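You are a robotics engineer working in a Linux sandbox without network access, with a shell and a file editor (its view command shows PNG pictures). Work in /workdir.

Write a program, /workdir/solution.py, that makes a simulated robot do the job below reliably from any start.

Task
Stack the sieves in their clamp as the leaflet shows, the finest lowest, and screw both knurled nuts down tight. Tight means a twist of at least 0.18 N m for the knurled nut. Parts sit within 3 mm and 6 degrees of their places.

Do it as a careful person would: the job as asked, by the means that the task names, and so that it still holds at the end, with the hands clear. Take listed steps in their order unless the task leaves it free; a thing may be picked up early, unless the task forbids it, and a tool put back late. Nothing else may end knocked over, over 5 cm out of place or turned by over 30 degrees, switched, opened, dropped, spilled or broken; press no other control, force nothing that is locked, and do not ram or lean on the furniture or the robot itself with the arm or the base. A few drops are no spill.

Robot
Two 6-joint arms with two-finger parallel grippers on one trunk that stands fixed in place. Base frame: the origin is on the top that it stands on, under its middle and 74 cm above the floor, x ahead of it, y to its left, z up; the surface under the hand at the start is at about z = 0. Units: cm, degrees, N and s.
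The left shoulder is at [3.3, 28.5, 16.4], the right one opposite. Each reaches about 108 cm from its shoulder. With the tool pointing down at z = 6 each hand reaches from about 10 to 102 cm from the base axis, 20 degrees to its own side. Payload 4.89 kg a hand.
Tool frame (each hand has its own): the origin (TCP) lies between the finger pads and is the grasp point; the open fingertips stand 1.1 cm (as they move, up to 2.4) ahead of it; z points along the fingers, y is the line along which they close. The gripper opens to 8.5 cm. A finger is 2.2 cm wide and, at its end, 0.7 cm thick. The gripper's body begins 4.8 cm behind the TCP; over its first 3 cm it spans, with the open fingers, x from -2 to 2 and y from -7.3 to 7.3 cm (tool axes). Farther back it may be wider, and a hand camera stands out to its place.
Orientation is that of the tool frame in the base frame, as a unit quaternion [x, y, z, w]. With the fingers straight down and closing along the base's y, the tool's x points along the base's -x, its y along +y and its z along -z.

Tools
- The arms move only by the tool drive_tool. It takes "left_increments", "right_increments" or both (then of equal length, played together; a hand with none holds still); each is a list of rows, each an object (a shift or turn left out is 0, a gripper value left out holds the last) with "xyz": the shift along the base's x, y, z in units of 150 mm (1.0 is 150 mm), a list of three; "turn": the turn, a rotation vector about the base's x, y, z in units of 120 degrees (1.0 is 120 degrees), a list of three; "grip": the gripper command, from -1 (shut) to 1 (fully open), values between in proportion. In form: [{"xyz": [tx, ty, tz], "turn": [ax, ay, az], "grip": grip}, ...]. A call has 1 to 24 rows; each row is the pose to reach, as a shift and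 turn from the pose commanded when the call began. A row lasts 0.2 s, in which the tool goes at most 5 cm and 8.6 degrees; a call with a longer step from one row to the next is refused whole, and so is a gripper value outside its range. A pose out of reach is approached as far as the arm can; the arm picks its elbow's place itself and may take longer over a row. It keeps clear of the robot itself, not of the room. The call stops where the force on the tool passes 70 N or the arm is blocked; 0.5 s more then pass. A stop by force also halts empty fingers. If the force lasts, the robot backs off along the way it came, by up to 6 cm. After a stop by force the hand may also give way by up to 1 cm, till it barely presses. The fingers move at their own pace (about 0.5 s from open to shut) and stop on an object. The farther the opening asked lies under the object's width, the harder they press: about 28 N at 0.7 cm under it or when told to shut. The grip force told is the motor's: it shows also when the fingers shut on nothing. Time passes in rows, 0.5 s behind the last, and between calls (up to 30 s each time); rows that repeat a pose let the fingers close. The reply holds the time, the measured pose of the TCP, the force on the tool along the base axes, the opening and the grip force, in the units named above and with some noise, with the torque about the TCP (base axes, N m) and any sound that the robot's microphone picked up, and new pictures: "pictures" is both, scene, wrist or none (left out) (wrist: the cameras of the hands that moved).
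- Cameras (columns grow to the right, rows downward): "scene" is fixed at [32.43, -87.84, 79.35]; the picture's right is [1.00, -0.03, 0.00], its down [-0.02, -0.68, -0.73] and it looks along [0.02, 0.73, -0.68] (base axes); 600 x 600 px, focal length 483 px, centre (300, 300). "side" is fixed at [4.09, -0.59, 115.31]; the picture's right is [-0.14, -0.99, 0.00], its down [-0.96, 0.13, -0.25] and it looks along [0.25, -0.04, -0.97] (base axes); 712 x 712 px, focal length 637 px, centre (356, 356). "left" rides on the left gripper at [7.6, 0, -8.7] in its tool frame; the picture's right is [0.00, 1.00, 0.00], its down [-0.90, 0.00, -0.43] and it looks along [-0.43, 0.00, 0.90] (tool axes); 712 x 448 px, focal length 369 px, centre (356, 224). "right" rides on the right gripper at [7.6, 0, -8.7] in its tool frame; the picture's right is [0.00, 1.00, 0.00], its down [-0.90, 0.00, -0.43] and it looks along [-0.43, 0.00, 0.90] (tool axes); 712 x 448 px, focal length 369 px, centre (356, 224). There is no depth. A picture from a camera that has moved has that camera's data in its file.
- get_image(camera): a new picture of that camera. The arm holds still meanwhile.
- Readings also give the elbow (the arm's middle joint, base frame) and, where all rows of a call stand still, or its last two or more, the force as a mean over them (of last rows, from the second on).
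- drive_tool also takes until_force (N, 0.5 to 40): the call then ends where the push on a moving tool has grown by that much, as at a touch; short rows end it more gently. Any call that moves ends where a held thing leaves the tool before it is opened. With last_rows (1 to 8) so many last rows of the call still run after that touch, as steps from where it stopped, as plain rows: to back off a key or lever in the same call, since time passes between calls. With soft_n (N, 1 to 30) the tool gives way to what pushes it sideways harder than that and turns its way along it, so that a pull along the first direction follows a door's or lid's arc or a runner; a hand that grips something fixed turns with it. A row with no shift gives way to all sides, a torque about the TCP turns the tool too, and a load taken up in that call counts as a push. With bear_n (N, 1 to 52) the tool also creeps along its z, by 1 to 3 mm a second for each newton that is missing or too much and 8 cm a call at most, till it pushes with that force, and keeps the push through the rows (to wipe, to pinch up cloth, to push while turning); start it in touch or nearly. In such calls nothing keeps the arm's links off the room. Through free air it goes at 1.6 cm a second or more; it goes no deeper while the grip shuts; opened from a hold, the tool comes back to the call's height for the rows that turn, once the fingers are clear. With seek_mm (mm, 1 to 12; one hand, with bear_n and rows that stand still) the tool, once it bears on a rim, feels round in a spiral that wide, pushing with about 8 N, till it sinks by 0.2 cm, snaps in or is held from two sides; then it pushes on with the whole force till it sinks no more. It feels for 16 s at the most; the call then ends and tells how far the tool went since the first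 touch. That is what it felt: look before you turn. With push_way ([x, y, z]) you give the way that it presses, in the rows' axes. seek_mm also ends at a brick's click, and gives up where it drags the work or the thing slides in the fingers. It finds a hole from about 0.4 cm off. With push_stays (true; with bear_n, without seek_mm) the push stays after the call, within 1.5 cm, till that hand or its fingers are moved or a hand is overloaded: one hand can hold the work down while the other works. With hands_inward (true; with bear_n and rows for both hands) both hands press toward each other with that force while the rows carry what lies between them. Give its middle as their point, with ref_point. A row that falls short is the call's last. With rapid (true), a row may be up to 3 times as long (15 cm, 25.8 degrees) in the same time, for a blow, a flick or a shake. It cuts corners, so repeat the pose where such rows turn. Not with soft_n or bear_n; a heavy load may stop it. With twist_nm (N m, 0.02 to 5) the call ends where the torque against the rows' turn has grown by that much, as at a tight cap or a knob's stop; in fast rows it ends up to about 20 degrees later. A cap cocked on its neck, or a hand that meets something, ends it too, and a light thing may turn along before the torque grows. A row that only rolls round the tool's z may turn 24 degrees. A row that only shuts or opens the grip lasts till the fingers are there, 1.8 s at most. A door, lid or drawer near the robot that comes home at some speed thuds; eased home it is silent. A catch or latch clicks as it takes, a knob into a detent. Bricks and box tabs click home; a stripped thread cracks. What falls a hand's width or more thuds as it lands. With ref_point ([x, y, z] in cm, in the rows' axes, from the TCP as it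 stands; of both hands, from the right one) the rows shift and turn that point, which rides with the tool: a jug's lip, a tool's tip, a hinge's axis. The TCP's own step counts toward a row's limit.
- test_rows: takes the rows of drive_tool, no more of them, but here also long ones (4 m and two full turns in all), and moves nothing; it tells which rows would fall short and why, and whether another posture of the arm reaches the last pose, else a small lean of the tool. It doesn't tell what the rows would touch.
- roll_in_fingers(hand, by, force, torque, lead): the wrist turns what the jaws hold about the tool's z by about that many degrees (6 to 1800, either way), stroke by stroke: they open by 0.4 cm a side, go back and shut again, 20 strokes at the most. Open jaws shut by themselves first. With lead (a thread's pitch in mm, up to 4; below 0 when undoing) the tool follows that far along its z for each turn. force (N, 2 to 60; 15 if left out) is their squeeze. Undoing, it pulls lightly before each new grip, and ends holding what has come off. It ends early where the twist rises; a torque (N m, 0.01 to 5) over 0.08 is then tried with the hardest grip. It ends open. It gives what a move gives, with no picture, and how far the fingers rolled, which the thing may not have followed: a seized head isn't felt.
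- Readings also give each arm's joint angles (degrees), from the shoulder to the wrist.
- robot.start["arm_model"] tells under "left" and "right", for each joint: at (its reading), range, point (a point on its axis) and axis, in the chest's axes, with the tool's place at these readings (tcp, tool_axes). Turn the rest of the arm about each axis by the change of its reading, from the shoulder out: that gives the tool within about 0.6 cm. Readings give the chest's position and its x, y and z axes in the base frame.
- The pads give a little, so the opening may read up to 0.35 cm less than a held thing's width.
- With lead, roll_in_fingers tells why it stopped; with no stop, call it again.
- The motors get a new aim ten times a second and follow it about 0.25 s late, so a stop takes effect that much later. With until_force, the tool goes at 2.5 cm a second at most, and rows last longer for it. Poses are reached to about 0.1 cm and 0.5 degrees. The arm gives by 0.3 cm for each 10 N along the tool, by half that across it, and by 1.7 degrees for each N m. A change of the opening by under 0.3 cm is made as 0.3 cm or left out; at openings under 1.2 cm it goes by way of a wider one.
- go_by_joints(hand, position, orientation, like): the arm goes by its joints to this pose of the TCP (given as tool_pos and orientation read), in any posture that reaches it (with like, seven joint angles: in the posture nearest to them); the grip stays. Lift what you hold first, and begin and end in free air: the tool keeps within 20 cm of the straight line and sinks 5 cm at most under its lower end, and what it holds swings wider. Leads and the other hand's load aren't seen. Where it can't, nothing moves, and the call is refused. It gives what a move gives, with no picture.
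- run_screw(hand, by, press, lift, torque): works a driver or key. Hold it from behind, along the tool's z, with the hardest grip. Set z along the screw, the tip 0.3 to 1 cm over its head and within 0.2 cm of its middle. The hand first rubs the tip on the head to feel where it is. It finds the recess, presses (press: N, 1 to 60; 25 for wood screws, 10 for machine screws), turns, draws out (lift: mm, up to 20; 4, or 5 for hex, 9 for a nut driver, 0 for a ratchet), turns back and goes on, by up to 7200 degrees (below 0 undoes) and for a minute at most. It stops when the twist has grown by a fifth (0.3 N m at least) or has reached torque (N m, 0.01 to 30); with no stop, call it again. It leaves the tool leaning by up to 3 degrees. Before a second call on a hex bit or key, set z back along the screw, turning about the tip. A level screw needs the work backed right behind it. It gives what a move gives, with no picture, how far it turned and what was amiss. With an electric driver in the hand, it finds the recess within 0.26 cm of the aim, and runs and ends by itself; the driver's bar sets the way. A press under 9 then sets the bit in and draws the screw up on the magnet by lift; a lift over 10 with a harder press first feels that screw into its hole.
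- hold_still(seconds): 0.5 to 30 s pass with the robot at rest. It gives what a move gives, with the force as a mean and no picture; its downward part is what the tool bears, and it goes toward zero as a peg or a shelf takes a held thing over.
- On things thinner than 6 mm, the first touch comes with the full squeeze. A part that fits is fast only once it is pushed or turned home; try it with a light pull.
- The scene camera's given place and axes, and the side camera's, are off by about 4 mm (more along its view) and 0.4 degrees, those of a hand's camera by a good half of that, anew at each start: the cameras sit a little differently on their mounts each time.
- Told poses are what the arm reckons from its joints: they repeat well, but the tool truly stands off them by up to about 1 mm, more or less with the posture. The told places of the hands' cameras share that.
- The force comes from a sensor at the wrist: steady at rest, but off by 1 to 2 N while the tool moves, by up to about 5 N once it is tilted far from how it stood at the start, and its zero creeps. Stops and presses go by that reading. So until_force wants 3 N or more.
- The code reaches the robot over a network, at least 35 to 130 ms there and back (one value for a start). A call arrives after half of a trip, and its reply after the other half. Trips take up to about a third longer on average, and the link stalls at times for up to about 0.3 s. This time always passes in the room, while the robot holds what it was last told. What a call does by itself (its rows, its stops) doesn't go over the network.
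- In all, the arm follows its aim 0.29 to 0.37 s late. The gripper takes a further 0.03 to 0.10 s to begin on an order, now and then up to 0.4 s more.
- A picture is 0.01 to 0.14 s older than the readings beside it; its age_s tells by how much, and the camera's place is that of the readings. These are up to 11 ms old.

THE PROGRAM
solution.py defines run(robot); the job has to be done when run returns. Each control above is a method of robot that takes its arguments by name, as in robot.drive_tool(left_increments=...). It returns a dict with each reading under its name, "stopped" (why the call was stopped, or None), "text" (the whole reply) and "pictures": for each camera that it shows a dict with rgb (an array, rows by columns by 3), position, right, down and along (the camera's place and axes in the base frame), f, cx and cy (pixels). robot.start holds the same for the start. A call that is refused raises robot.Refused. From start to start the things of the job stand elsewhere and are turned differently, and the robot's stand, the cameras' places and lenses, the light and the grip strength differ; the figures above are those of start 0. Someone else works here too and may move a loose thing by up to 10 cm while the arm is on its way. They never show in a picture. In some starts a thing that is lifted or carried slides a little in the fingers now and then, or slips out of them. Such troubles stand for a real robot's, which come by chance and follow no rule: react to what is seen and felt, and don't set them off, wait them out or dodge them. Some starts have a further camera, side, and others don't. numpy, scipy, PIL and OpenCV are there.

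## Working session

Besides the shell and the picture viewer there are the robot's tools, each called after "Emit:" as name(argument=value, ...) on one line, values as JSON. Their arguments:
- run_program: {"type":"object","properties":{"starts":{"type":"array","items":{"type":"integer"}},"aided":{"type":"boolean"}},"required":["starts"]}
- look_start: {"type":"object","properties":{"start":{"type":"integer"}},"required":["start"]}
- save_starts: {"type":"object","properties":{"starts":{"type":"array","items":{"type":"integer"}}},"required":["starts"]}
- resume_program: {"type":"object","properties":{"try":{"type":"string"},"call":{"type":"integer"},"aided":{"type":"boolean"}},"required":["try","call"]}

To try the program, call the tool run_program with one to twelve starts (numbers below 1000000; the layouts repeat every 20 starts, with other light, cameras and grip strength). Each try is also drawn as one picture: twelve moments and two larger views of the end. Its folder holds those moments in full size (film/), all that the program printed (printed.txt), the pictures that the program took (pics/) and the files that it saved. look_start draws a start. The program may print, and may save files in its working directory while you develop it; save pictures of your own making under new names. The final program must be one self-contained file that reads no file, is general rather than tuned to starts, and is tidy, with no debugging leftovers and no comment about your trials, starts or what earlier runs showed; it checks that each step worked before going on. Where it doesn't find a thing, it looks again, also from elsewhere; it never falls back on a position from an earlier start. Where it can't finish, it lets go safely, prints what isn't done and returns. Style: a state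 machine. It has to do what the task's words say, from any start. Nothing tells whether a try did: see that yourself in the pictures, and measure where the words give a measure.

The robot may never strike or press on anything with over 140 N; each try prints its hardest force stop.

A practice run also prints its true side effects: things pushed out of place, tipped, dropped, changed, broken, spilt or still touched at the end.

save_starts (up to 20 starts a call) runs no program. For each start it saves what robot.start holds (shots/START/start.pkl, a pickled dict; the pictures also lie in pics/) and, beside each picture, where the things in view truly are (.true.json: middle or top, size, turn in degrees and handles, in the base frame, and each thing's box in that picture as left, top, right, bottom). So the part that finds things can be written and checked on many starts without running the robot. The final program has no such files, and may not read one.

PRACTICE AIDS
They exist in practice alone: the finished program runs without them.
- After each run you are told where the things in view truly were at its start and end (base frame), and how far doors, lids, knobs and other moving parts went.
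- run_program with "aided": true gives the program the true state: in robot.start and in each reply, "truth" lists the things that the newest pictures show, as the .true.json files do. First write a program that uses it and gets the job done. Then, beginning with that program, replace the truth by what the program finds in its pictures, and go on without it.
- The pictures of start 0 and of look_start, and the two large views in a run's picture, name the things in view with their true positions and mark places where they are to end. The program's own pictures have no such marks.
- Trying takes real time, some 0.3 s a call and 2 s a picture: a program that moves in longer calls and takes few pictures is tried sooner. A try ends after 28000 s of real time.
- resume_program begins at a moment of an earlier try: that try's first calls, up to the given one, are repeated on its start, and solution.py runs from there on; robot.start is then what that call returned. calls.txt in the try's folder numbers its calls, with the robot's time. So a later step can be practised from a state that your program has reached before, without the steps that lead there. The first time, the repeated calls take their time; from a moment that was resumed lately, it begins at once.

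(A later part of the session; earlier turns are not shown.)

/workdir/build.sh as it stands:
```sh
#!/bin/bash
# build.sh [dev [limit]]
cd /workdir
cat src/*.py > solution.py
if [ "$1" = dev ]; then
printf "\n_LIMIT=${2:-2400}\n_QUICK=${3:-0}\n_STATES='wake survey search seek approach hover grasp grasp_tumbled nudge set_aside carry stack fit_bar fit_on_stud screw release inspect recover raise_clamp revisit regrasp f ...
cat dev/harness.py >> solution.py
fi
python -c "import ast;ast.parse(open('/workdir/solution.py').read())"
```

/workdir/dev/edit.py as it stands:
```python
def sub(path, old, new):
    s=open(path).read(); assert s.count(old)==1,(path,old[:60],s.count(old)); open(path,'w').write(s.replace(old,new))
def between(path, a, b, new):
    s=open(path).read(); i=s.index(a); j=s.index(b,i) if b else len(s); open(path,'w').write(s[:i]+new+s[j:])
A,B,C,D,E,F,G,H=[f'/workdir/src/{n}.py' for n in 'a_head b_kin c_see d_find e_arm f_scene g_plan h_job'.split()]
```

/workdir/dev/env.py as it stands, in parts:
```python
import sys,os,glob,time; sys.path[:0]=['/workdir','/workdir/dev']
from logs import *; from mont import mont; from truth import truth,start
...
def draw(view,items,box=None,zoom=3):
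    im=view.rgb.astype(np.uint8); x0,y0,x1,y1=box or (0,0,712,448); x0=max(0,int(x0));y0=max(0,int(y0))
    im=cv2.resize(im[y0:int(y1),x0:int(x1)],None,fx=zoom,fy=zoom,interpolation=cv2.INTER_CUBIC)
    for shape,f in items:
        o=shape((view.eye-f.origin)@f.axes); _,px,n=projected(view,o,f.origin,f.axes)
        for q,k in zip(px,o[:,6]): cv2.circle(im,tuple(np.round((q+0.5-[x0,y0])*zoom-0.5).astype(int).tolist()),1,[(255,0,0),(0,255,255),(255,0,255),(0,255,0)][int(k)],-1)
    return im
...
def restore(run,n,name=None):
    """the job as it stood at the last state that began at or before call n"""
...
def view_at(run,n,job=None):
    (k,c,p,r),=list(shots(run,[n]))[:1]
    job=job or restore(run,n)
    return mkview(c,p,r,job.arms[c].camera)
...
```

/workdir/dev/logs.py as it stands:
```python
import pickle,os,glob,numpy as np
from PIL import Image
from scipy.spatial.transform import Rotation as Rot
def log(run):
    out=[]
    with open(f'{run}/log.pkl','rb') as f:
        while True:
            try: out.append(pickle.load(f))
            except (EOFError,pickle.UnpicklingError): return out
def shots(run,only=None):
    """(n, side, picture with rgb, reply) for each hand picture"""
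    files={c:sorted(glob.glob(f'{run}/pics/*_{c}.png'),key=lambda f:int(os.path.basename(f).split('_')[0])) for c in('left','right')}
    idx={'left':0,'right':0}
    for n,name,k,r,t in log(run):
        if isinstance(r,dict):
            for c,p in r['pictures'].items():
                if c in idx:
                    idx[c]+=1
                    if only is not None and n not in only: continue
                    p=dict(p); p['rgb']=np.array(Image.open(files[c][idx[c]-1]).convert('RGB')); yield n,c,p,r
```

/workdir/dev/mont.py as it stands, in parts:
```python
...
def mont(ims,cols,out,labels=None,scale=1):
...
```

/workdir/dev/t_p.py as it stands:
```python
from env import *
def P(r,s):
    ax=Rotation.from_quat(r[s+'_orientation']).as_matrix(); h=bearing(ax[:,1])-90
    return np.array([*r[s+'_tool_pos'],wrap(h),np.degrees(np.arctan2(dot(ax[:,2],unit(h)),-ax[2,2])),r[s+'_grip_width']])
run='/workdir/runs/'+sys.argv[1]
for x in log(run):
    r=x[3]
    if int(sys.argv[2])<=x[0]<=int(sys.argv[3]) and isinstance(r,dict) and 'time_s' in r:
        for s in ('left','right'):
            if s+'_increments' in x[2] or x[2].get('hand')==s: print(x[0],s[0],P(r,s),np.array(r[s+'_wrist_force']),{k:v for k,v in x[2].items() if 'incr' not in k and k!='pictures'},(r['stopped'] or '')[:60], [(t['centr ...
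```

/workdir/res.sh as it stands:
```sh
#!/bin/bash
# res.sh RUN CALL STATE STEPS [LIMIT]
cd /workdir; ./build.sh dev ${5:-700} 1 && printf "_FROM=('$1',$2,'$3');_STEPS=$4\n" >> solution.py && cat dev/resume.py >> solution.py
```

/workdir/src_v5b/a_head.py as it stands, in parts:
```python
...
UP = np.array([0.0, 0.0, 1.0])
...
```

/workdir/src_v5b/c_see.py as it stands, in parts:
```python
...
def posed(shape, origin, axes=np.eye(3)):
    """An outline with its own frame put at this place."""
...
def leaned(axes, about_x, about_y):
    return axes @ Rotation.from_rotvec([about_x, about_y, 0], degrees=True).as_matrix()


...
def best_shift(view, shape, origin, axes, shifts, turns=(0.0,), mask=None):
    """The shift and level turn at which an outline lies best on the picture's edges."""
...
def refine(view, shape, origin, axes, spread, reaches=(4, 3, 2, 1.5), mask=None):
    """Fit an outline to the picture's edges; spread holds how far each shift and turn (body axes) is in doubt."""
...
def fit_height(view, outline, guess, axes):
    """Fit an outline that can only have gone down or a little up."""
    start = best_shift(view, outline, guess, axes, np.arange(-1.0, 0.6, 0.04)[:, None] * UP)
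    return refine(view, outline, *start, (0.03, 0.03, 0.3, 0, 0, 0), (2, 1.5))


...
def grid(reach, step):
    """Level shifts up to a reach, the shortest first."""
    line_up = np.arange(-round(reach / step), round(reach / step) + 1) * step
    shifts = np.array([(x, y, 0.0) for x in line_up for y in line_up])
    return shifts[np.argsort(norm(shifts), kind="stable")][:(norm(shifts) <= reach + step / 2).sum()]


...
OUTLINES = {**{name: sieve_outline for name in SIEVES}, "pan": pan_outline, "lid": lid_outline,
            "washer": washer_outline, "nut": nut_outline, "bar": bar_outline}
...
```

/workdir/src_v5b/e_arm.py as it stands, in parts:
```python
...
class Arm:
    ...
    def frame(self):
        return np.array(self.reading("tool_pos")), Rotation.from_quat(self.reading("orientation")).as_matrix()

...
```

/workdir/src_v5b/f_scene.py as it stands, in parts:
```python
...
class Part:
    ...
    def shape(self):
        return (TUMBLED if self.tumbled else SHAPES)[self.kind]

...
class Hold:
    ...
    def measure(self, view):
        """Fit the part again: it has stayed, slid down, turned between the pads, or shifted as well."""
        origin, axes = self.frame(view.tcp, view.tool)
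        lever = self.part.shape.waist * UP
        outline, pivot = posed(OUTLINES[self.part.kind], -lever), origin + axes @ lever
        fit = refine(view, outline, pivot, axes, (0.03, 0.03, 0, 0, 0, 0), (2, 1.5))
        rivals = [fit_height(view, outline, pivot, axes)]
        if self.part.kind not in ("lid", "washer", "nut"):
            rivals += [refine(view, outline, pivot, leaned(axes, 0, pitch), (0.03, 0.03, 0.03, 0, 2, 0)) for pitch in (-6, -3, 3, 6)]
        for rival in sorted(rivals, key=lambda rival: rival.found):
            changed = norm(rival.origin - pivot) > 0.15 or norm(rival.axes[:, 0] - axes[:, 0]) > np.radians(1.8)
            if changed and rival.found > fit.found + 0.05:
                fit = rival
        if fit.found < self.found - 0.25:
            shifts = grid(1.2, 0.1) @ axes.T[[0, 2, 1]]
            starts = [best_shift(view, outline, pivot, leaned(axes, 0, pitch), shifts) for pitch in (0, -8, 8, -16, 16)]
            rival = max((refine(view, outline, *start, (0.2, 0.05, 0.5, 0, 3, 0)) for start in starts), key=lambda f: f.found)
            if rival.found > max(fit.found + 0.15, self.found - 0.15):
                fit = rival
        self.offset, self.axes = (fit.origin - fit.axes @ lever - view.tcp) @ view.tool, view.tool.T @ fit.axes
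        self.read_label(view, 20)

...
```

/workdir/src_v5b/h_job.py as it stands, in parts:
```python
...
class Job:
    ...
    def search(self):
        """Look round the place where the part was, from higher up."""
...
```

View /workdir/pics/m.png

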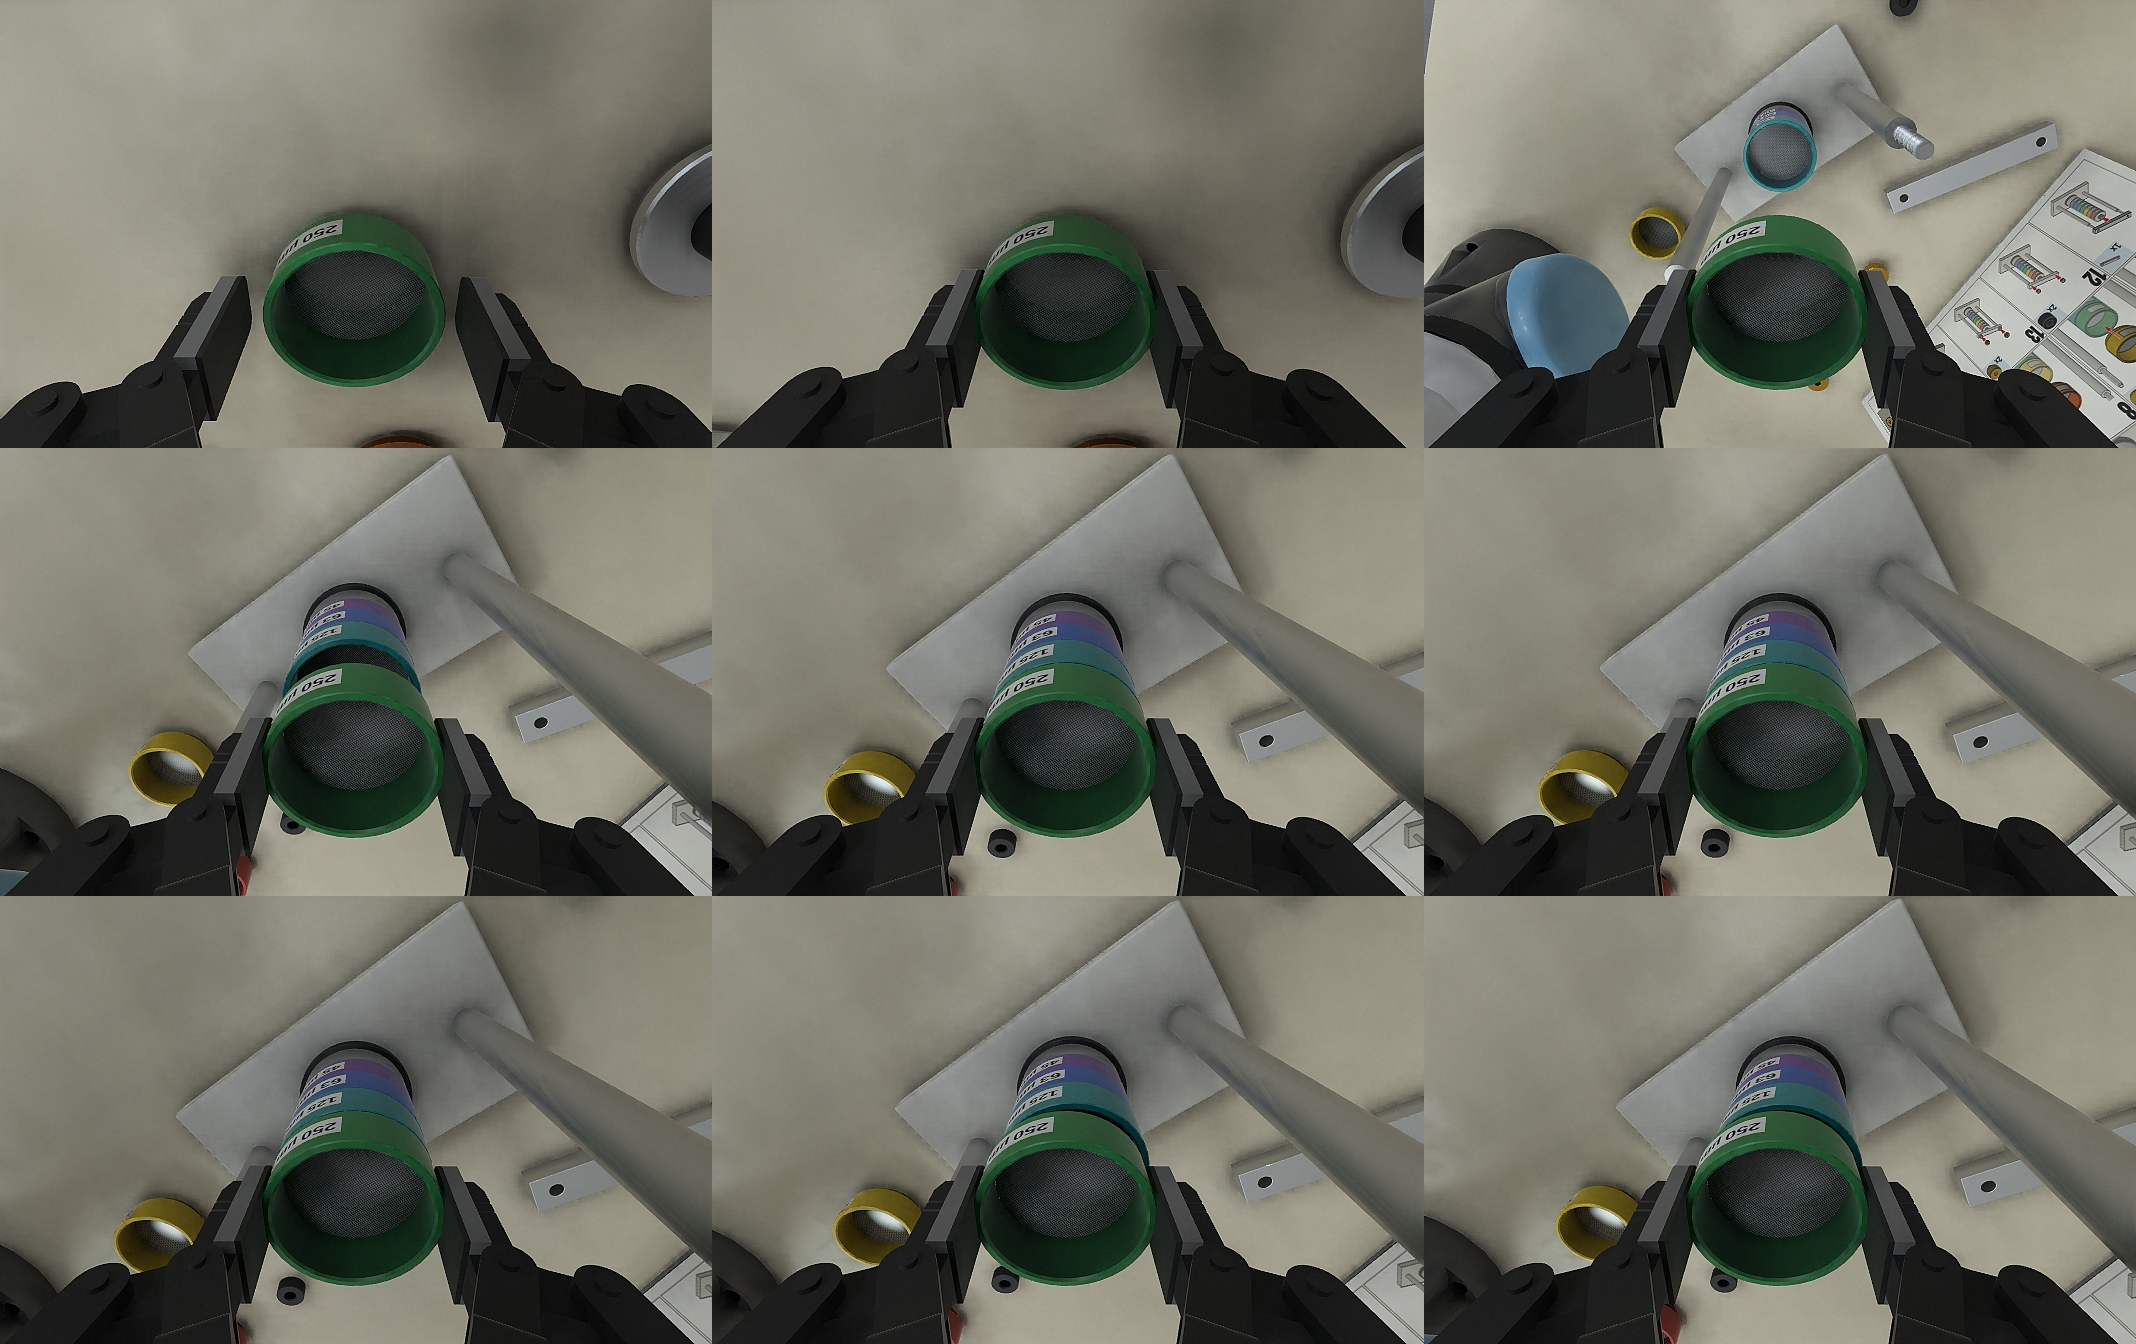

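```bash
cd /workdir && sed -n 85,252p src/c_see.py; sed -n 275,305p src/c_see.py
```

```text
            cv2.fillConvexPoly(mask, np.round(hull).astype(np.int32), 0)
        return mask

    @cached_property
    def slopes(self):
        """Gradients by column and by row of brightness, vividness and the two tints."""
        layers = np.dstack([150 * self.balanced.mean(-1), 160 * norm(self.chroma), 250 * self.tint])
        return [cv2.Sobel(layers, cv2.CV_32F, *order, scale=1 / 8) for order in ((1, 0), (0, 1))]

    def edge_strength(self, pixels, normals, inside):
        """How strong an edge of the given kind is at each pixel, across its outward normal."""
        across = sum(sample(slope, pixels) * normals[..., i, None] for i, slope in enumerate(self.slopes))
        either = norm(across[..., [0, 2, 3]])
        return np.maximum(np.choose(inside, [either, across[..., 0], -across[..., 1]]), 0)


def sample(image, pixels):
    flat = pixels.reshape(-1, 1, 2).astype(np.float32)
    values = np.concatenate([cv2.remap(image, flat[i:i + 30000], None, cv2.INTER_LINEAR) for i in range(0, len(flat), 30000)])
    return values.reshape(pixels.shape[:-1] + image.shape[2:])


def edges(points, tangents, inside):
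    """Edge points as rows of place, direction (anticlockwise round what they bound) and kind."""
    points = np.asarray(points, float).reshape(-1, 3)
    return np.column_stack([points, np.broadcast_to(tangents, points.shape), np.full(len(points), inside)])


def line(a, b, count, inside=ANY):
    return edges(np.linspace(a, b, count), np.subtract(b, a) / norm(np.subtract(b, a)), inside)


def arc(radius, z, eye=None, near=True, inside=ANY, centre=(0, 0), count=48, hollow=False):
    """A level circle; given the eye, only its part that faces the eye, or only the rest."""
    angles = np.arange(count) * 360 / count
    points = at_height(centre, z) + radius * unit(angles)
    keep = np.ones(count, bool) if eye is None else (dot(eye - points, unit(angles)) > 0) == near
    return edges(points, unit(angles + (-90 if hollow else 90)), inside)[keep]


def flanks(radius, low, high, eye, count, inside=ANY, centre=(0, 0)):
    """The two straight sides of an upright cylinder."""
    towards = (eye - at_height(centre, 0))[:2]
    if norm(towards) < 1.3 * radius:
        return np.zeros((0, 7))
    half = np.degrees(np.arccos(radius / norm(towards)))
    left, right = (at_height(centre, 0) + radius * unit(bearing(towards) + s * half) for s in (1, -1))
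    return np.vstack([line(left + low * UP, left + high * UP, count, inside),
                      line(right + high * UP, right + low * UP, count, inside)])


def can(radius, low, high, eye, inside=ANY, centre=(0, 0), count=48):
    """The silhouette of an upright cylinder."""
    return np.vstack([arc(radius, high, eye, False, inside, centre, count), arc(radius, low, eye, True, inside, centre, count)])


def posed(shape, origin, axes=np.eye(3)):
    """An outline with its own frame put at this place."""
    def outline(eye):
        rows = shape((eye - origin) @ axes)
        return np.column_stack([origin + rows[:, :3] @ axes.T, rows[:, 3:6] @ axes.T, rows[:, 6]])

    return outline


def rectangle(half, z, count):
    corners = [np.array([sx * half[0], sy * half[1], z]) for sx, sy in ((1, 1), (-1, 1), (-1, -1), (1, -1))]
    return np.vstack([line(a + 0.06 * (b - a), b + 0.06 * (a - b), max(4, int(count * norm(b - a) / 4 / sum(half))))
                      for a, b in zip(corners, corners[1:] + corners[:1])])


@dataclass
class Fit:
    """Where a body stands, and the share of its outline that was in view and that was found there."""
    origin: np.ndarray
    axes: np.ndarray
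    in_view: float = 0.0
    found: float = 0.0

    @property
    def angle(self):
        return bearing(self.axes[:, 0])

    @property
    def lean(self):
        return np.degrees(np.arccos(min(self.axes[2, 2], 1.0)))


def level_axes(angle):
    return np.stack([unit(angle), unit(angle + 90.0), UP], -1)


def leaned(axes, about_x, about_y):
    return axes @ Rotation.from_rotvec([about_x, about_y, 0], degrees=True).as_matrix()


def projected(view, outline, origin, axes):
    points = origin[..., None, :] + outline[:, :3] @ np.swapaxes(axes, -1, -2)
    pixels = view.project(points)
    along = view.project(points + 0.02 * outline[:, 3:6] @ np.swapaxes(axes, -1, -2)) - pixels
    along /= norm(along)[..., None] + 1e-9
    return points, pixels, np.stack([-along[..., 1], along[..., 0]], -1)


def best_shift(view, shape, origin, axes, shifts, turns=(0.0,), mask=None):
    """The shift and level turn at which an outline lies best on the picture's edges."""
    outline = shape((view.eye - origin) @ axes)
    mask = view.open_to_view if mask is None else mask
    best = (-1.0, origin, axes)
    for turn, batch in itertools.product(turns, np.array_split(shifts, len(shifts) // 300 + 1)):
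        turned = level_axes(turn) @ axes
        _, pixels, normals = projected(view, outline, origin + batch, turned)
        strength = view.edge_strength(pixels, normals, outline[:, 6].astype(int))
        shown = sample(mask, pixels)
        score = (shown * strength / (strength + 6)).sum(1) / (shown.sum(1) + 0.25 * len(outline))
        if score.max() > best[0]:
            best = (score.max(), origin + batch[score.argmax()], turned)
    return best[1:]


def refine(view, shape, origin, axes, spread, reaches=(4, 3, 2, 1.5), mask=None):
    """Fit an outline to the picture's edges; spread holds how far each shift and turn (body axes) is in doubt."""
    mask = view.open_to_view if mask is None else mask
    scale = np.array(spread, float) * [1, 1, 1, *[np.pi / 180] * 3]
    moved = np.zeros(6)
    for reach in reaches:
        outline = shape((view.eye - origin) @ axes)
        points, pixels, normals = projected(view, outline, origin, axes)
        steps = np.arange(-reach - 1, reach + 1.01, 0.25)
        profile = view.edge_strength(pixels[:, None] + steps[:, None] * normals[:, None], normals[:, None],
                                     outline[:, 6:].astype(int))
        profile = cv2.GaussianBlur(profile.astype(np.float32), (9, 1), 1.8, borderType=cv2.BORDER_REPLICATE)
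        peaks = (profile[:, 1:-1] >= profile[:, :-2]) & (profile[:, 1:-1] > profile[:, 2:])
        rated = peaks * np.sqrt(profile[:, 1:-1]) * np.exp(-0.5 * (steps[1:-1] / reach) ** 2)
        offset, strength = steps[1:-1][rated.argmax(1)], (peaks * profile[:, 1:-1])[np.arange(len(rated)), rated.argmax(1)]
        shown = sample(mask, pixels) > 0.99
        motions = [np.broadcast_to(a, points.shape) for a in axes.T] + [np.cross(a, points - origin) for a in axes.T]
        jacobian = np.stack([dot(view.project(points + 1e-3 * m) - pixels, normals) * 1e3 for m in motions], 1) * scale
        step = np.zeros(6)
        for _ in range(5):
            weight = shown * strength / (strength + 4) / (1 + ((offset - jacobian @ step) / (0.35 * reach)) ** 2) ** 2
            step = np.linalg.solve(jacobian.T * weight @ jacobian + np.eye(6), jacobian.T @ (weight * offset) - moved)
        moved += step
        origin = origin + axes @ (step * scale)[:3]
        axes = axes @ Rotation.from_rotvec((step * scale)[3:]).as_matrix()
    on_edge = (abs(offset - jacobian @ step) < 0.6 + 0.02 * view.f / norm(view.eye - origin)) & (strength > FAINT)
    return Fit(origin, axes, shown.mean(), (shown & on_edge).sum() / max(shown.sum(), 1))


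def fit_place(view, outline, guess, reach, step, reaches, mask):
    """Fit a round outline whose height is known."""
    start = best_shift(view, outline, guess, np.eye(3), grid(reach, step), mask=mask)
    return refine(view, outline, *start, (0.2, 0.2, 0, 0, 0, 0), reaches, mask)


def fit_height(view, outline, guess, axes):
    """Fit an outline that can only have gone down or a little up."""
    start = best_shift(view, outline, guess, axes, np.arange(-1.0, 0.6, 0.04)[:, None] * UP)
    return refine(view, outline, *start, (0.03, 0.03, 0.3, 0, 0, 0), (2, 1.5))


FINGER_EDGES = (  # of the open finger on the picture's left, in the tool frame
    ((-1.07, -4.27, -2.4), (-1.07, -4.27, 0.2), 14, DARK), ((-0.57, -4.245, 1.0), (0.63, -4.245, 1.0), 10, DARK),
    ((1.13, -4.36, 0.7), (1.13, -4.84, 0.71), 8, DARK), ((0.73, -5.61, -1.19), (0.73, -5.62, -2.19), 10, DARK),
    ((1.38, -5.53, -3.67), (1.38, -5.98, -3.83), 8, DARK), ((1.13, -4.42, -2.5), (1.13, -4.42, 0.4), 12, ANY),
    ((1.13, -4.9, -2.67), (1.13, -4.55, -2.69), 6, ANY))




def sieve_outline(eye):
    return np.vstack([can(CUP.radius, SPIGOT, CUP.height, eye, VIVID, count=72),
                      arc(BORE, CUP.height, 9 * eye, True, VIVID, count=72, hollow=True)])


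def sieve_rim_outline(eye):
    """What shows of a sieve in the stack."""
    return np.vstack([arc(CUP.radius, CUP.height, eye, False, VIVID, count=72),
                      flanks(CUP.radius, SPIGOT + 0.2, CUP.height - 0.2, eye, 8, VIVID),
                      arc(BORE, CUP.height, 9 * eye, True, VIVID, count=96, hollow=True)])


def pan_outline(eye):
    """From afar only the rim shows, as one bright line; from close by the wall's foot does too."""
    if norm(eye) > 28:
        return np.vstack([arc(CUP.radius, CUP.height, count=60), arc(BORE, CUP.height, inside=DARK, count=60)])
    return np.vstack([arc(CUP.radius, CUP.height, count=60), arc(BORE, CUP.height, count=60),
                      arc(CUP.radius, 0.75, eye, True, count=60), arc(BORE, 0.71, eye, False, count=40)])


def pan_rim_outline(eye):
    """What shows of the pan in the ring: its silhouette and the gleam on its near edge."""
    return np.vstack([can(CUP.radius, SPIGOT, CUP.height, eye, count=60), arc(2.71, CUP.height, 0.6 * eye, True, DARK, count=60)])


def lid_outline(eye):
    return np.vstack([can(CUP.radius, SPIGOT, LID_TOP, eye), can(KNOB, LID_TOP, SHAPES["lid"].height, eye, DARK)])
```

```bash
cd /workdir && cat > dev/t_m402.py <<'EOF'
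exec(open('dev/env.py').read())
run='runs/036_start402'
job=restore(run,101,'stack'); hold=job.arms['left'].load
print(hold.offset,hold.found,hold.tilt)
ims=[]
for n in (102,105):
    view=view_at(run,n,job); self=hold
    origin, axes = self.frame(view.tcp, view.tool)
    lever = self.part.shape.waist * UP
    outline, pivot = posed(OUTLINES[self.part.kind], -lever), origin + axes @ lever
    fit = refine(view, outline, pivot, axes, (0.03, 0.03, 0, 0, 0, 0), (2, 1.5))
    rivals = [fit_height(view, outline, pivot, axes)]
    rivals += [refine(view, outline, pivot, leaned(axes, 0, pitch), (0.03, 0.03, 0.03, 0, 2, 0)) for pitch in (-6, -3, 3, 6)]
    shifts = grid(1.2, 0.1) @ axes.T[[0, 2, 1]]
    starts = [best_shift(view, outline, pivot, leaned(axes, 0, pitch), shifts) for pitch in (0, -8, 8, -16, 16)]
    wide=[refine(view, outline, *start, (0.2, 0.05, 0.5, 0, 3, 0)) for start in starts]
    for f in [fit]+rivals+wide: print(n,(f.origin-pivot)@view.tool,'%.1f %.2f %.2f'%(f.lean,f.found,f.in_view))
    ims+=[draw(view,[(outline,fit)],(240,180,480,420),3),draw(view,[(outline,max(wide,key=lambda f:f.found))],(240,180,480,420),3)]
mont(ims,2,'/workdir/pics/m.png')
EOF
python dev/t_m402.py
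```

```text
[ 0.01 -0.02  2.94] 0.7341772151898734 0.1295895626887345
102 [-0.01  0.    0.  ] 0.1 0.72 0.74
102 [ 0.01  0.01 -0.07] 0.1 0.72 0.74
102 [-0.01  0.01 -0.01] 1.4 0.92 0.74
102 [-0.01  0.01 -0.01] 1.4 0.92 0.74
102 [-0.    0.01 -0.02] 1.2 0.92 0.74
102 [-0.    0.01 -0.02] 1.1 0.92 0.74
102 [ 0.    0.01 -0.03] 1.1 0.92 0.74
102 [-0.    0.01 -0.02] 1.3 0.92 0.74
102 [-0.93  0.01  0.48] 6.6 0.43 0.87
102 [-0.12  0.01  0.47] 15.6 0.31 0.75
102 [-0.09 -0.01  1.23] 13.9 0.30 0.86
105 [ 0.02 -0.   -0.  ] 0.4 0.41 0.74
105 [ 0.01  0.02 -0.06] 0.4 0.46 0.74
105 [-0.01  0.01 -0.  ] 1.1 0.65 0.74
105 [-0.01  0.01 -0.01] 1.0 0.65 0.74
105 [-0.01  0.01 -0.01] 0.9 0.66 0.74
105 [-0. -0. -0.] 6.2 0.07 0.76
105 [ 0.23  0.01 -0.29] 1.4 0.77 0.73
105 [-0.35  0.02  0.38] 4.4 0.41 0.78
105 [-0.06 -0.    0.74] 8.6 0.45 0.79
105 [ 1.    0.02 -0.51] 13.6 0.55 0.66
105 [-0.15 -0.    1.25] 13.1 0.40 0.87
```

View /workdir/pics/m.png

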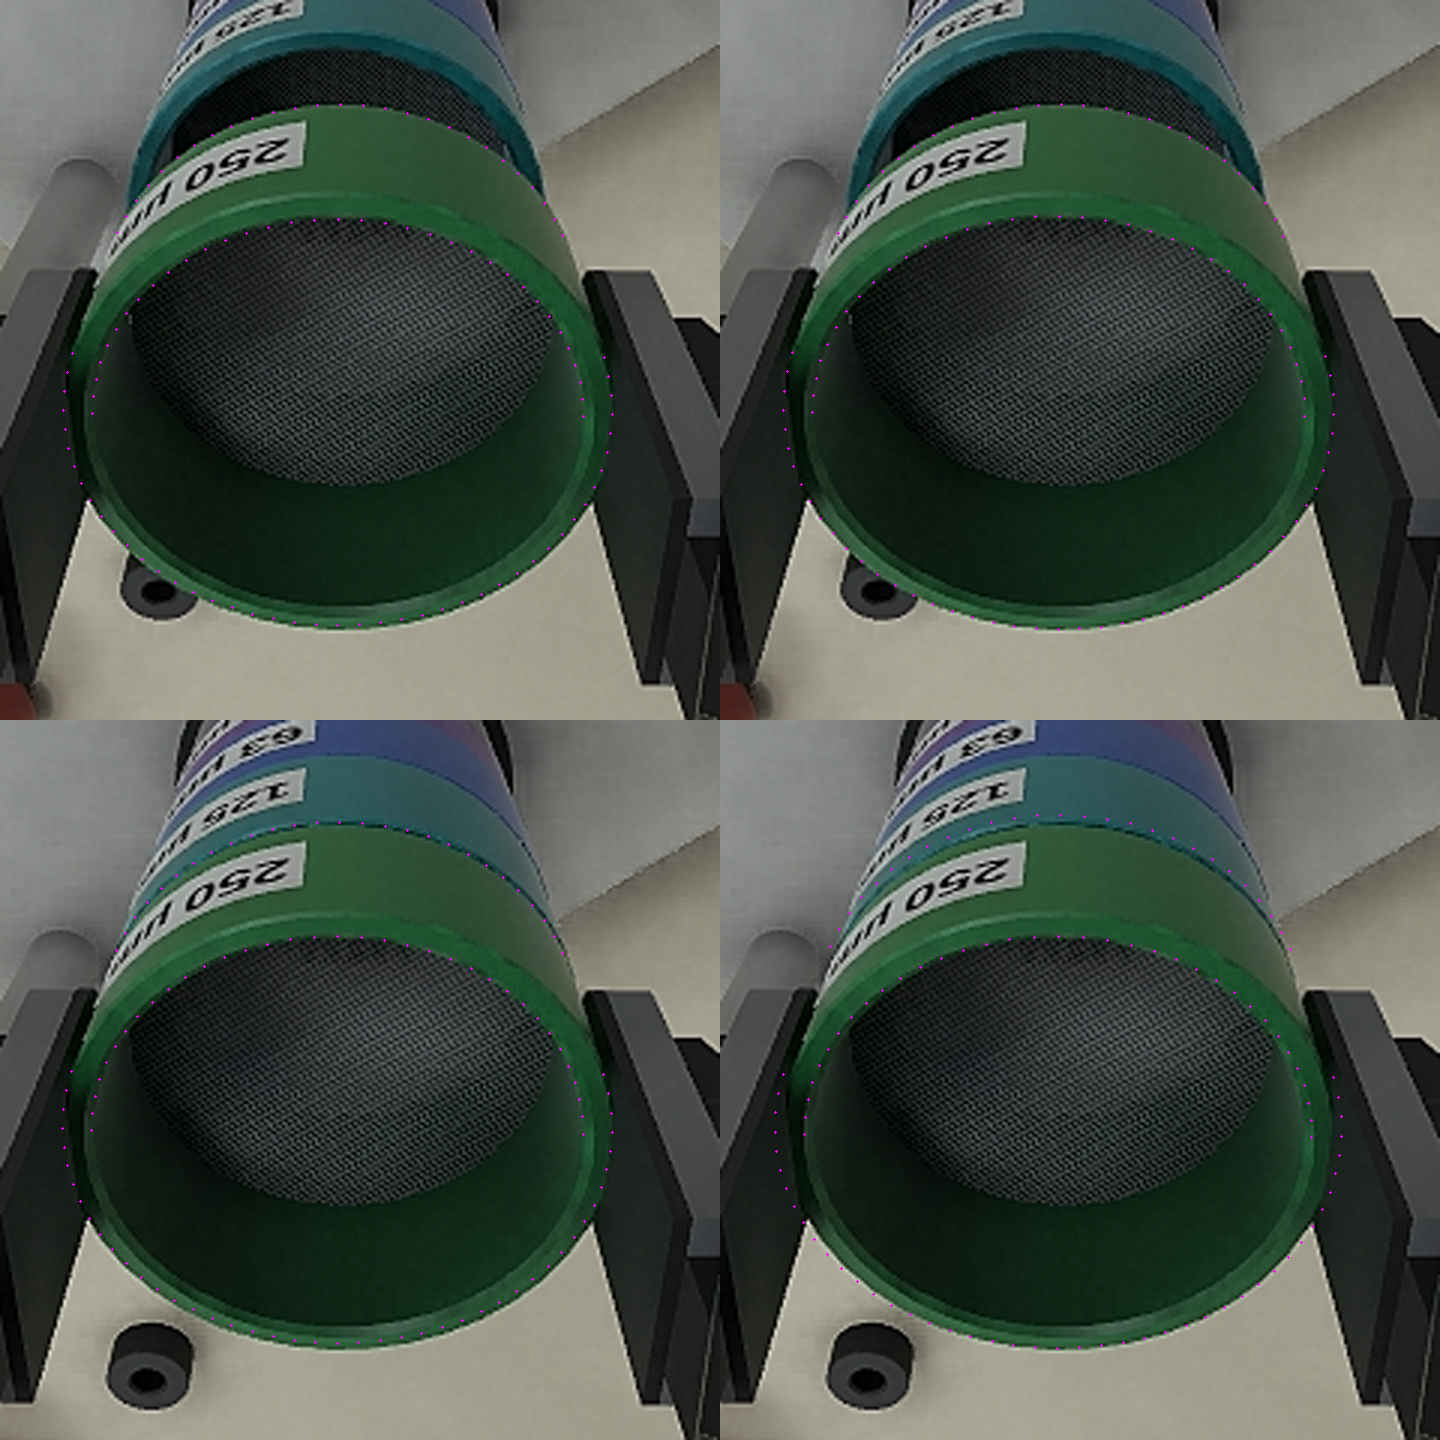

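```bash
cd /workdir && python - <<'EOF'
import os
os.chdir('/workdir/dev')
exec(open('edit.py').read())
sub(F,'''        if fit.found < self.found - 0.25:
''','''        best = max(near.found for near in [fit, *rivals])
        if best < self.found - 0.25:
''')
sub(F,'rival.found > max(fit.found + 0.15, self.found - 0.15)','rival.found > max(best + 0.15, self.found - 0.15)')
EOF
# how often did the in-hand measurement jump in past runs?
for r in runs/02[3679]_start* runs/036_start*; do python - "$r" <<'EOF'
import sys,re
r=sys.argv[1]
try: L=open(r+'/trace.txt').read().splitlines()
except: sys.exit()
prev=None
for l in L:
    if 'GRASP' in l: prev=None
    m=re.search(r'measure \[\s*(\S+)\s+(\S+)\s+([^\]\s]+)\s*\] tilt (\S+)',l)
    if m:
        v=[float(x) for x in m.groups()]
        if prev and (abs(v[0]-prev[0])>0.15 or abs(v[2]-prev[2])>0.2 or abs(v[3]-prev[3])>3): print(r,l[:14],prev,v)
        prev=v
EOF
done
```

```text
runs/023_start122 [244 444s]     [0.0, 0.04, 2.65, 1.9] [-0.08, -0.02, 2.64, -2.8]
runs/023_start126 [253 435s]     [-0.04, 0.03, 2.69, -0.0] [0.03, 0.03, 2.68, 4.7]
runs/023_start136 [31 55s]    me [0.05, -0.0, 2.98, 0.3] [-0.07, 0.0, 2.99, -4.2]
runs/023_start136 [33 62s]    me [-0.07, 0.0, 2.99, -4.2] [0.01, 0.01, 2.97, -1.0]
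runs/023_start136 [445 951s]     [0.02, -0.03, 2.7, -0.0] [0.02, -0.01, 2.31, -0.0]
runs/023_start136 [448 955s]     [0.02, -0.01, 2.31, -0.0] [0.03, -0.01, 2.85, -0.0]
runs/023_start154 [77 160s]    m [-0.14, 0.01, 2.99, -4.8] [0.02, 0.01, 2.96, 1.0]
runs/026_start219 [285 524s]     [0.02, 0.01, 2.68, 0.2] [-0.03, -0.01, 2.68, -3.2]
runs/027_start196 [319 590s]     [-0.01, -0.0, 2.64, -0.2] [-0.01, -0.0, 2.36, -0.2]
runs/027_start302 [257 442s]     [-0.06, -0.01, 2.69, -0.1] [-0.04, -0.0, 3.02, -0.1]
runs/027_start305 [131 240s]     [-0.11, -0.0, 3.2, -0.3] [0.05, -0.0, 3.01, 0.5]
runs/027_start305 [255 457s]     [0.04, -0.01, 2.68, 0.2] [-0.02, -0.01, 2.68, -3.4]
runs/027_start305 [257 459s]     [-0.02, -0.01, 2.68, -3.4] [-0.04, -0.01, 2.97, -3.4]
runs/027_start305 [353 778s]     [-0.09, 0.01, 2.69, 0.2] [0.24, 0.0, 2.32, 5.4]
runs/027_start305 [383 830s]     [0.24, 0.01, 2.32, 5.4] [0.01, 0.01, 2.59, 6.1]
runs/027_start308 [110 196s]     [0.0, -0.01, 3.0, -0.0] [0.02, -0.01, 3.5, 0.0]
runs/027_start308 [295 549s]     [-0.02, -0.01, 2.92, 0.0] [0.02, -0.01, 3.31, 0.0]
runs/027_start308 [359 656s]     [0.0, -0.0, 2.71, 0.4] [0.02, 0.0, 3.03, 0.4]
runs/027_start309 [263 454s]     [-0.01, -0.02, 2.67, 0.2] [-0.01, -0.02, 2.93, 0.2]
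runs/036_start401 [400 703s]     [0.05, 0.0, 2.71, 0.4] [0.06, 0.01, 2.94, 0.4]
runs/036_start402 [24 41s]    me [0.02, 0.0, 3.03, -0.2] [0.03, 0.0, 3.56, -0.2]
runs/036_start402 [105 187s]     [0.0, -0.01, 2.94, 0.1] [0.27, -0.01, 2.66, 1.2]
runs/036_start402 [168 340s]     [0.25, 0.03, 2.66, 1.2] [0.25, 0.02, 2.92, 1.2]
runs/036_start406 [195 364s]     [-0.11, 0.02, 3.02, -0.3] [-0.07, 0.01, 3.62, -0.3]
```

```bash
cd /workdir && grep -n -B6 -A25 "SETBACK" runs/036_start402/trace.txt | tail -42 | cut -c1-150; python - <<'EOF'
exec(open('/workdir/dev/env.py').read())
L=log('runs/036_start403')
import collections
T=collections.Counter();N=collections.Counter()
for a,b in zip(L,L[1:]):
    k=b[1]+('+pic' if isinstance(b[3],dict) and b[3].get('pictures') else ''); T[k]+=b[4]-a[4]; N[k]+=1
for k in T: print(k,N[k],round(T[k]))
EOF
```

```text
146-[187 373s]    part_at_seat green [-0.05  0.06  0.06] lean0.8 f0.73
147-[188 375s] APPROACH yellow 
148-[188 375s] HOVER yellow 
149-[192 384s] GRASP yellow right pick [ 18.71 -25.81   3.16  30.   -25.  ] place None None part [ 18.32 -26.04   0.  ] None
150-[197 392s] SET_ASIDE yellow 
151-[199 396s]    measure [-0.95  0.    3.01] tilt -25.0 a None
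152-[203 406s] APPROACH yellow 
153-[203 406s] HOVER yellow 
154-[205 408s] HOVER yellow 
--
288-[398 737s]    underside nut 0.80 at [ 21.63 -16.11  26.28  34.69   0.03] stop True
289-[398 737s] SCREW nut 
290-[400 740s] APPROACH nut 
291-[400 740s] HOVER nut 
292-[402 743s] GRASP nut right pick [ 42.66 -18.66   2.72  35.     0.  ] place -7.0 44.87932599985869 part [ 42.66 -18.66   0.  ] None
293-[407 751s]    stop: stopped in row 3 (right hand): the held thing left the tool; the commanded pose is now the
294:[407 751s] SETBACK the right arm was stopped in row 3 (right hand): the held thing left the tool; the commanded pose is now the measured one
295-[407 751s] RECOVER nut 
296-[409 754s] SEEK nut 
297-[411 756s]    strays [array([ 39.4, -15.6])]
298-[417 762s]    lay nut [ 39.33 -15.64   1.64] a179.9 lean178.2 v1.00 f0.86 -> [ 39.36 -15.64   1.6 ] up [-0. -0. -1.] tumbled True
299-[417 762s] APPROACH nut 
300-[417 762s] HOVER nut 
301-[421 776s] GRASP_TUMBLED nut left pick [ 39.25 -14.47   2.75 275.    45.  ] place None None part [ 39.36 -15.64   1.6 ] None
302-[424 782s] SET_ASIDE nut 
303-[430 796s] SEEK nut 
304-[432 800s]    strays [array([39. , 20.6])]
305-[438 806s]    lay nut [38.71 20.55  0.07] a121.3 lean2.6 v1.00 f0.92 -> [38.71 20.59  0.  ] up [0. 0. 1.] tumbled False
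306-[438 806s] APPROACH nut 
307-[438 806s] HOVER nut 
308-[440 811s] GRASP nut left pick [38.71 20.62  2.72 60.    0.  ] place -7.0 -50.12067400014131 part [38.71 20.62  0.  ] None
309-[445 819s] CARRY nut 
310-[447 824s]    measure [-0.04 -0.    2.73] tilt 0.1 a None
311-[447 824s]    refit_clamp 0.13 [24.63 -9.75 -0.  ] a-114.9 lean0.2 v0.76 f0.68
312-[447 824s] FIT_ON_STUD nut 
313-[449 826s]    measure [-0.03 -0.    2.73] tilt 0.1 a None
314-[449 826s]    stud_tip -7.0 [-0.08  0.07  0.  ]
315-[452 832s]    measure [-0.02 -0.    2.73] tilt 0.1 a None
316-[452 832s]    underside nut 0.79 at [ 27.55  -3.41  26.32 -50.05   0.15] stop True
317-[452 832s] SCREW nut 
318-[454 835s] APPROACH - 
319-[454 835s] FINISH - 
drive_tool 134 532
test_rows 59 48
drive_tool+pic 121 617
```

```bash
cd /workdir && ./res.sh 027_start307 143 seek 1 900
```

```text
(no output)
```

Emit:
resume_program(try="027_start307", call=143)

```text
start 307: the program ran to its end; ended at 536 s after 112 calls; force stops 0; side effects: none; picture: runs/037_start307/film.png
truly, at the start (base frame, cm): sieve clamp middle [27.4, -9.9, 11.9], turned -80.0 degrees; collecting pan middle [15.3, 1.8, 1.3], turned -64.0 degrees; purple sieve middle [40.2, -36.7, 1.3], turned -120.0 degrees; blue sieve middle [33.1, 25.3, 1.3], turned -79.0 degrees; teal sieve middle [31.9, -48.6, 1.3], turned -94.0 degrees; green sieve middle [24.6, 7.8, 1.3], turned -102.0 degrees; yellow sieve middle [17.7, -25.6, 1.3], turned -51.0 degrees; orange sieve middle [32.7, 14.7, 1.3], turned -81.0 degrees; red sieve middle [28.0, -38.0, 1.3], turned -67.0 degrees; sieve lid middle [23.7, 22.4, 1.2], turned -85.0 degrees; clamp bar middle [43.5, 14.0, 0.7], turned -110.0 degrees; thick washer middle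 [37.2, -0.6, 0.5], turned -105.0 degrees; thick washer middle [33.6, -26.7, 0.5], turned -83.0 degrees; knurled nut middle [45.9, -25.8, 0.8], turned -171.0 degrees; knurled nut middle [38.8, -25.4, 0.8], turned 172.0 degrees; leaflet middle [63.0, 1.9, 13.3], turned -98.0 degrees
truly, at the end (base frame, cm): sieve clamp middle [27.4, -9.9, 11.9], turned -80.0 degrees; collecting pan middle [27.4, -9.8, 3.2], turned 28.0 degrees; purple sieve middle [27.3, -9.8, 5.2], turned -80.0 degrees; blue sieve middle [27.4, -9.8, 7.2], turned -82.0 degrees; teal sieve middle [27.4, -9.8, 9.2], turned -82.0 degrees; green sieve middle [27.4, -9.8, 11.2], turned -82.0 degrees; yellow sieve middle [30.4, -14.8, 4.7], turned -30.0 degrees; orange sieve middle [32.7, 14.7, 1.3], turned -81.0 degrees; red sieve middle [28.0, -38.0, 1.3], turned -67.0 degrees; sieve lid middle [23.7, 22.4, 1.2], turned -85.0 degrees; clamp bar middle [43.5, 14.0, 0.7], turned -110.0 degrees; thick washer middle [37.2, -0.6, 0.5], turned -105.0 degrees; thick washer middle [33.6, -26.7, 0.5], turned -83.0 degrees; knurled nut middle [45.9, -25.8, 0.8], turned -171.0 degrees; knurled nut middle [38.8, -25.4, 0.8], turned 172.0 degrees
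stopped: no yellow stands in view and within reach; not done: yellow, orange, red, lid, bar, washer, washer, nut, nut
202 MB real 414 s, sim 535 s, 112 calls
```

```bash
cd /workdir && cut -c1-170 runs/037_start307/trace.txt | head -70; cat runs/037_start307/printed.txt
```

```text
[0 0s] SEEK yellow 
[2 266s]    strays [array([ 29.6, -14.6])]
[9 276s]    lay yellow [ 31.3  -13.97   5.22] a36.0 lean105.3 v1.00 f0.57 -> [ 31.3  -13.97   5.22] up [-0.71 -0.65 -0.26] tumbled True
[9 276s] APPROACH yellow 
[9 276s] NUDGE yellow 
[16 313s] SEEK yellow 
[18 315s]    strays [array([ 30.6, -14.4])]
[25 325s]    lay yellow [ 29.29 -15.74   4.47] a41.1 lean75.8 v1.00 f0.71 -> [ 29.29 -15.74   4.47] up [0.67 0.7  0.25] tumbled True
[25 325s] APPROACH yellow 
[25 325s] NUDGE yellow 
[32 362s] SEEK yellow 
[34 364s]    strays [array([ 30.8, -14.4])]
[40 373s]    lay yellow [ 29.44 -15.62   4.32] a42.1 lean72.3 v1.00 f0.65 -> [ 29.44 -15.62   4.32] up [0.65 0.69 0.3 ] tumbled True
[40 373s] APPROACH yellow 
[40 373s] NUDGE yellow 
[47 406s] SEEK yellow 
[49 409s]    strays [array([ 30.8, -14.4])]
[55 417s]    lay yellow [ 29.52 -15.77   4.36] a47.0 lean72.3 v1.00 f0.72 -> [ 29.52 -15.77   4.36] up [0.64 0.7  0.3 ] tumbled True
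[55 417s] APPROACH yellow 
[55 417s] NUDGE yellow 
[62 451s] SEEK yellow 
[64 453s]    strays [array([ 30.8, -14.4])]
[70 462s]    lay yellow [ 29.43 -15.66   4.36] a35.8 lean72.6 v1.00 f0.54 -> [ 29.43 -15.66   4.36] up [0.63 0.71 0.3 ] tumbled True
[70 462s] APPROACH yellow 
[70 462s] SURVEY yellow 
[80 484s]    take_stock missing [] yellow:1.70 washer:1.94 washer:1.86 orange:1.76 red:1.51 lid:1.51 nut:1.45 nut:1.29 bar:1.24
[80 484s] APPROACH yellow 
[80 484s] SURVEY yellow 
[90 499s]    take_stock missing [] yellow:1.70 washer:1.93 washer:1.92 orange:1.76 lid:1.57 red:1.45 nut:1.45 bar:1.25 nut:1.23
[90 499s] APPROACH yellow 
[90 499s] SURVEY yellow 
[100 515s]    take_stock missing [] yellow:1.70 washer:1.92 washer:1.90 orange:1.72 nut:1.53 lid:1.53 red:1.43 nut:1.30 bar:1.26
[100 515s] APPROACH yellow 
[100 515s] SURVEY yellow 
[110 531s]    take_stock missing [] yellow:1.70 washer:1.94 washer:1.91 orange:1.76 lid:1.58 red:1.41 nut:1.38 bar:1.28 nut:1.27
[110 531s] APPROACH yellow 
[110 531s] SURVEY yellow 
[110 531s] GIVE_UP yellow 
stopped: no yellow stands in view and within reach; not done: yellow, orange, red, lid, bar, washer, washer, nut, nut
202 MB real 414 s, sim 535 s, 112 calls
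```

```bash
cd /workdir && python dev/t_p.py 037_start307 9 17; python dev/t_p.py 037_start307 26 33; python dev/t_p.py 037_start307 41 48;  python dev/t_p.py 037_start307 56 63; python - <<'EOF'
exec(open('dev/env.py').read())
S=list(shots('runs/037_start307'))
print([(n,c) for n,c,p,r in S][:14])
ims=[p['rgb'].astype(np.uint8) for n,c,p,r in S if 0<n<26]
mont(ims[:6],3,'/workdir/pics/m.png')
EOF
```

```text
9 r [ 34.   -16.16  10.02 159.99  24.72   8.51] [-0.4  0.2 -0.3] {}  []
11 r [ 42.04 -26.02  13.34  67.73   0.19   0.  ] [-0.6  0.1 -0.4] {}  []
12 r [ 34.93 -18.88  13.42 -24.79 -44.92   0.  ] [-0.9  0.3 -0.4] {}  []
13 r [ 34.95 -18.9   10.64 -25.27 -44.94   0.  ] [-1.1  1.2 -0.2] {'until_force': 4.0}  []
14 r [ 34.88 -18.82   8.17 -24.74 -44.89   0.  ] [-1.3 -0.1  0.1] {'until_force': 4.0}  []
15 r [ 32.73 -16.4    9.27 -24.87 -44.68   0.  ] [ 0.  -0.9  0.2] {'until_force': 6.0} stopped in row 11 (right hand): the force on the tool change []
16 r [ 34.85 -18.84  13.36 -25.32 -45.51   0.  ] [-0.9  0.9 -0.3] {}  []
27 r [ 41.99 -26.01  13.24  70.05   0.12   0.  ] [-0.5  0.3  0.1] {}  []
28 r [ 34.96 -18.51  13.27 -19.89 -44.63   0.  ] [-0.4  0.6  0. ] {}  []
29 r [ 34.99 -18.52  10.63 -20.4  -45.14   0.  ] [-0.5  0.5  0.2] {'until_force': 4.0}  []
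30 r [ 34.99 -18.53   8.15 -19.93 -44.75   0.  ] [-0.7  0.2  0.1] {'until_force': 4.0}  []
31 r [ 32.97 -16.59   9.02 -19.92 -44.94   0.  ] [-0.3 -0.4  0.8] {'until_force': 6.0} stopped in row 10 (right hand): the force on the tool change []
32 r [ 34.98 -18.56  13.21 -20.04 -45.25   0.  ] [-0.7  0.6 -0.2] {}  []
42 r [ 42.05 -25.97  13.19  60.16  -0.16   0.  ] [0.  0.2 0.1] {}  []
43 r [ 35.16 -18.42  13.2  -20.15 -45.13   0.  ] [-0.4  0.4 -0.4] {}  []
44 r [ 35.11 -18.42  10.6  -20.14 -44.99   0.  ] [-0.7  0.5 -0.2] {'until_force': 4.0}  []
45 r [ 35.17 -18.3    8.02 -20.14 -44.99   0.  ] [-1.   0.6  0.4] {'until_force': 4.0}  []
46 r [ 33.24 -16.53   8.99 -20.06 -44.81   0.  ] [ 0.6 -1.4  0.1] {'until_force': 6.0} stopped in row 10 (right hand): the force on the tool change []
47 r [ 35.09 -18.33  13.09 -20.1  -44.86   0.  ] [-0.4  0.5 -0.4] {}  []
57 r [ 42.06 -26.03  13.28  60.     0.21   0.  ] [-0.4  0.6  0. ] {}  []
58 r [ 35.23 -18.46  13.19 -19.93 -45.     0.  ] [-0.2  0.2 -0.2] {}  []
59 r [ 35.2  -18.45  10.67 -19.87 -45.03   0.  ] [-0.6  0.6 -0.3] {'until_force': 4.0}  []
60 r [ 35.35 -18.47   8.06 -20.36 -44.95   0.  ] [-0.4  0.4  0.2] {'until_force': 4.0}  []
61 r [ 33.13 -16.54   9.02 -19.84 -44.91   0.  ] [ 0.6 -1.1  0.8] {'until_force': 6.0} stopped in row 10 (right hand): the force on the tool change []
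62 r [ 35.26 -18.42  13.17 -20.35 -45.31   0.  ] [-0.7  0.1 -0.4] {}  []
[(2, 'right'), (6, 'right'), (9, 'right'), (18, 'right'), (22, 'right'), (25, 'right'), (34, 'right'), (37, 'right'), (40, 'right'), (49, 'right'), (52, 'right'), (55, 'right'), (64, 'right'), (67, 'right')]
```

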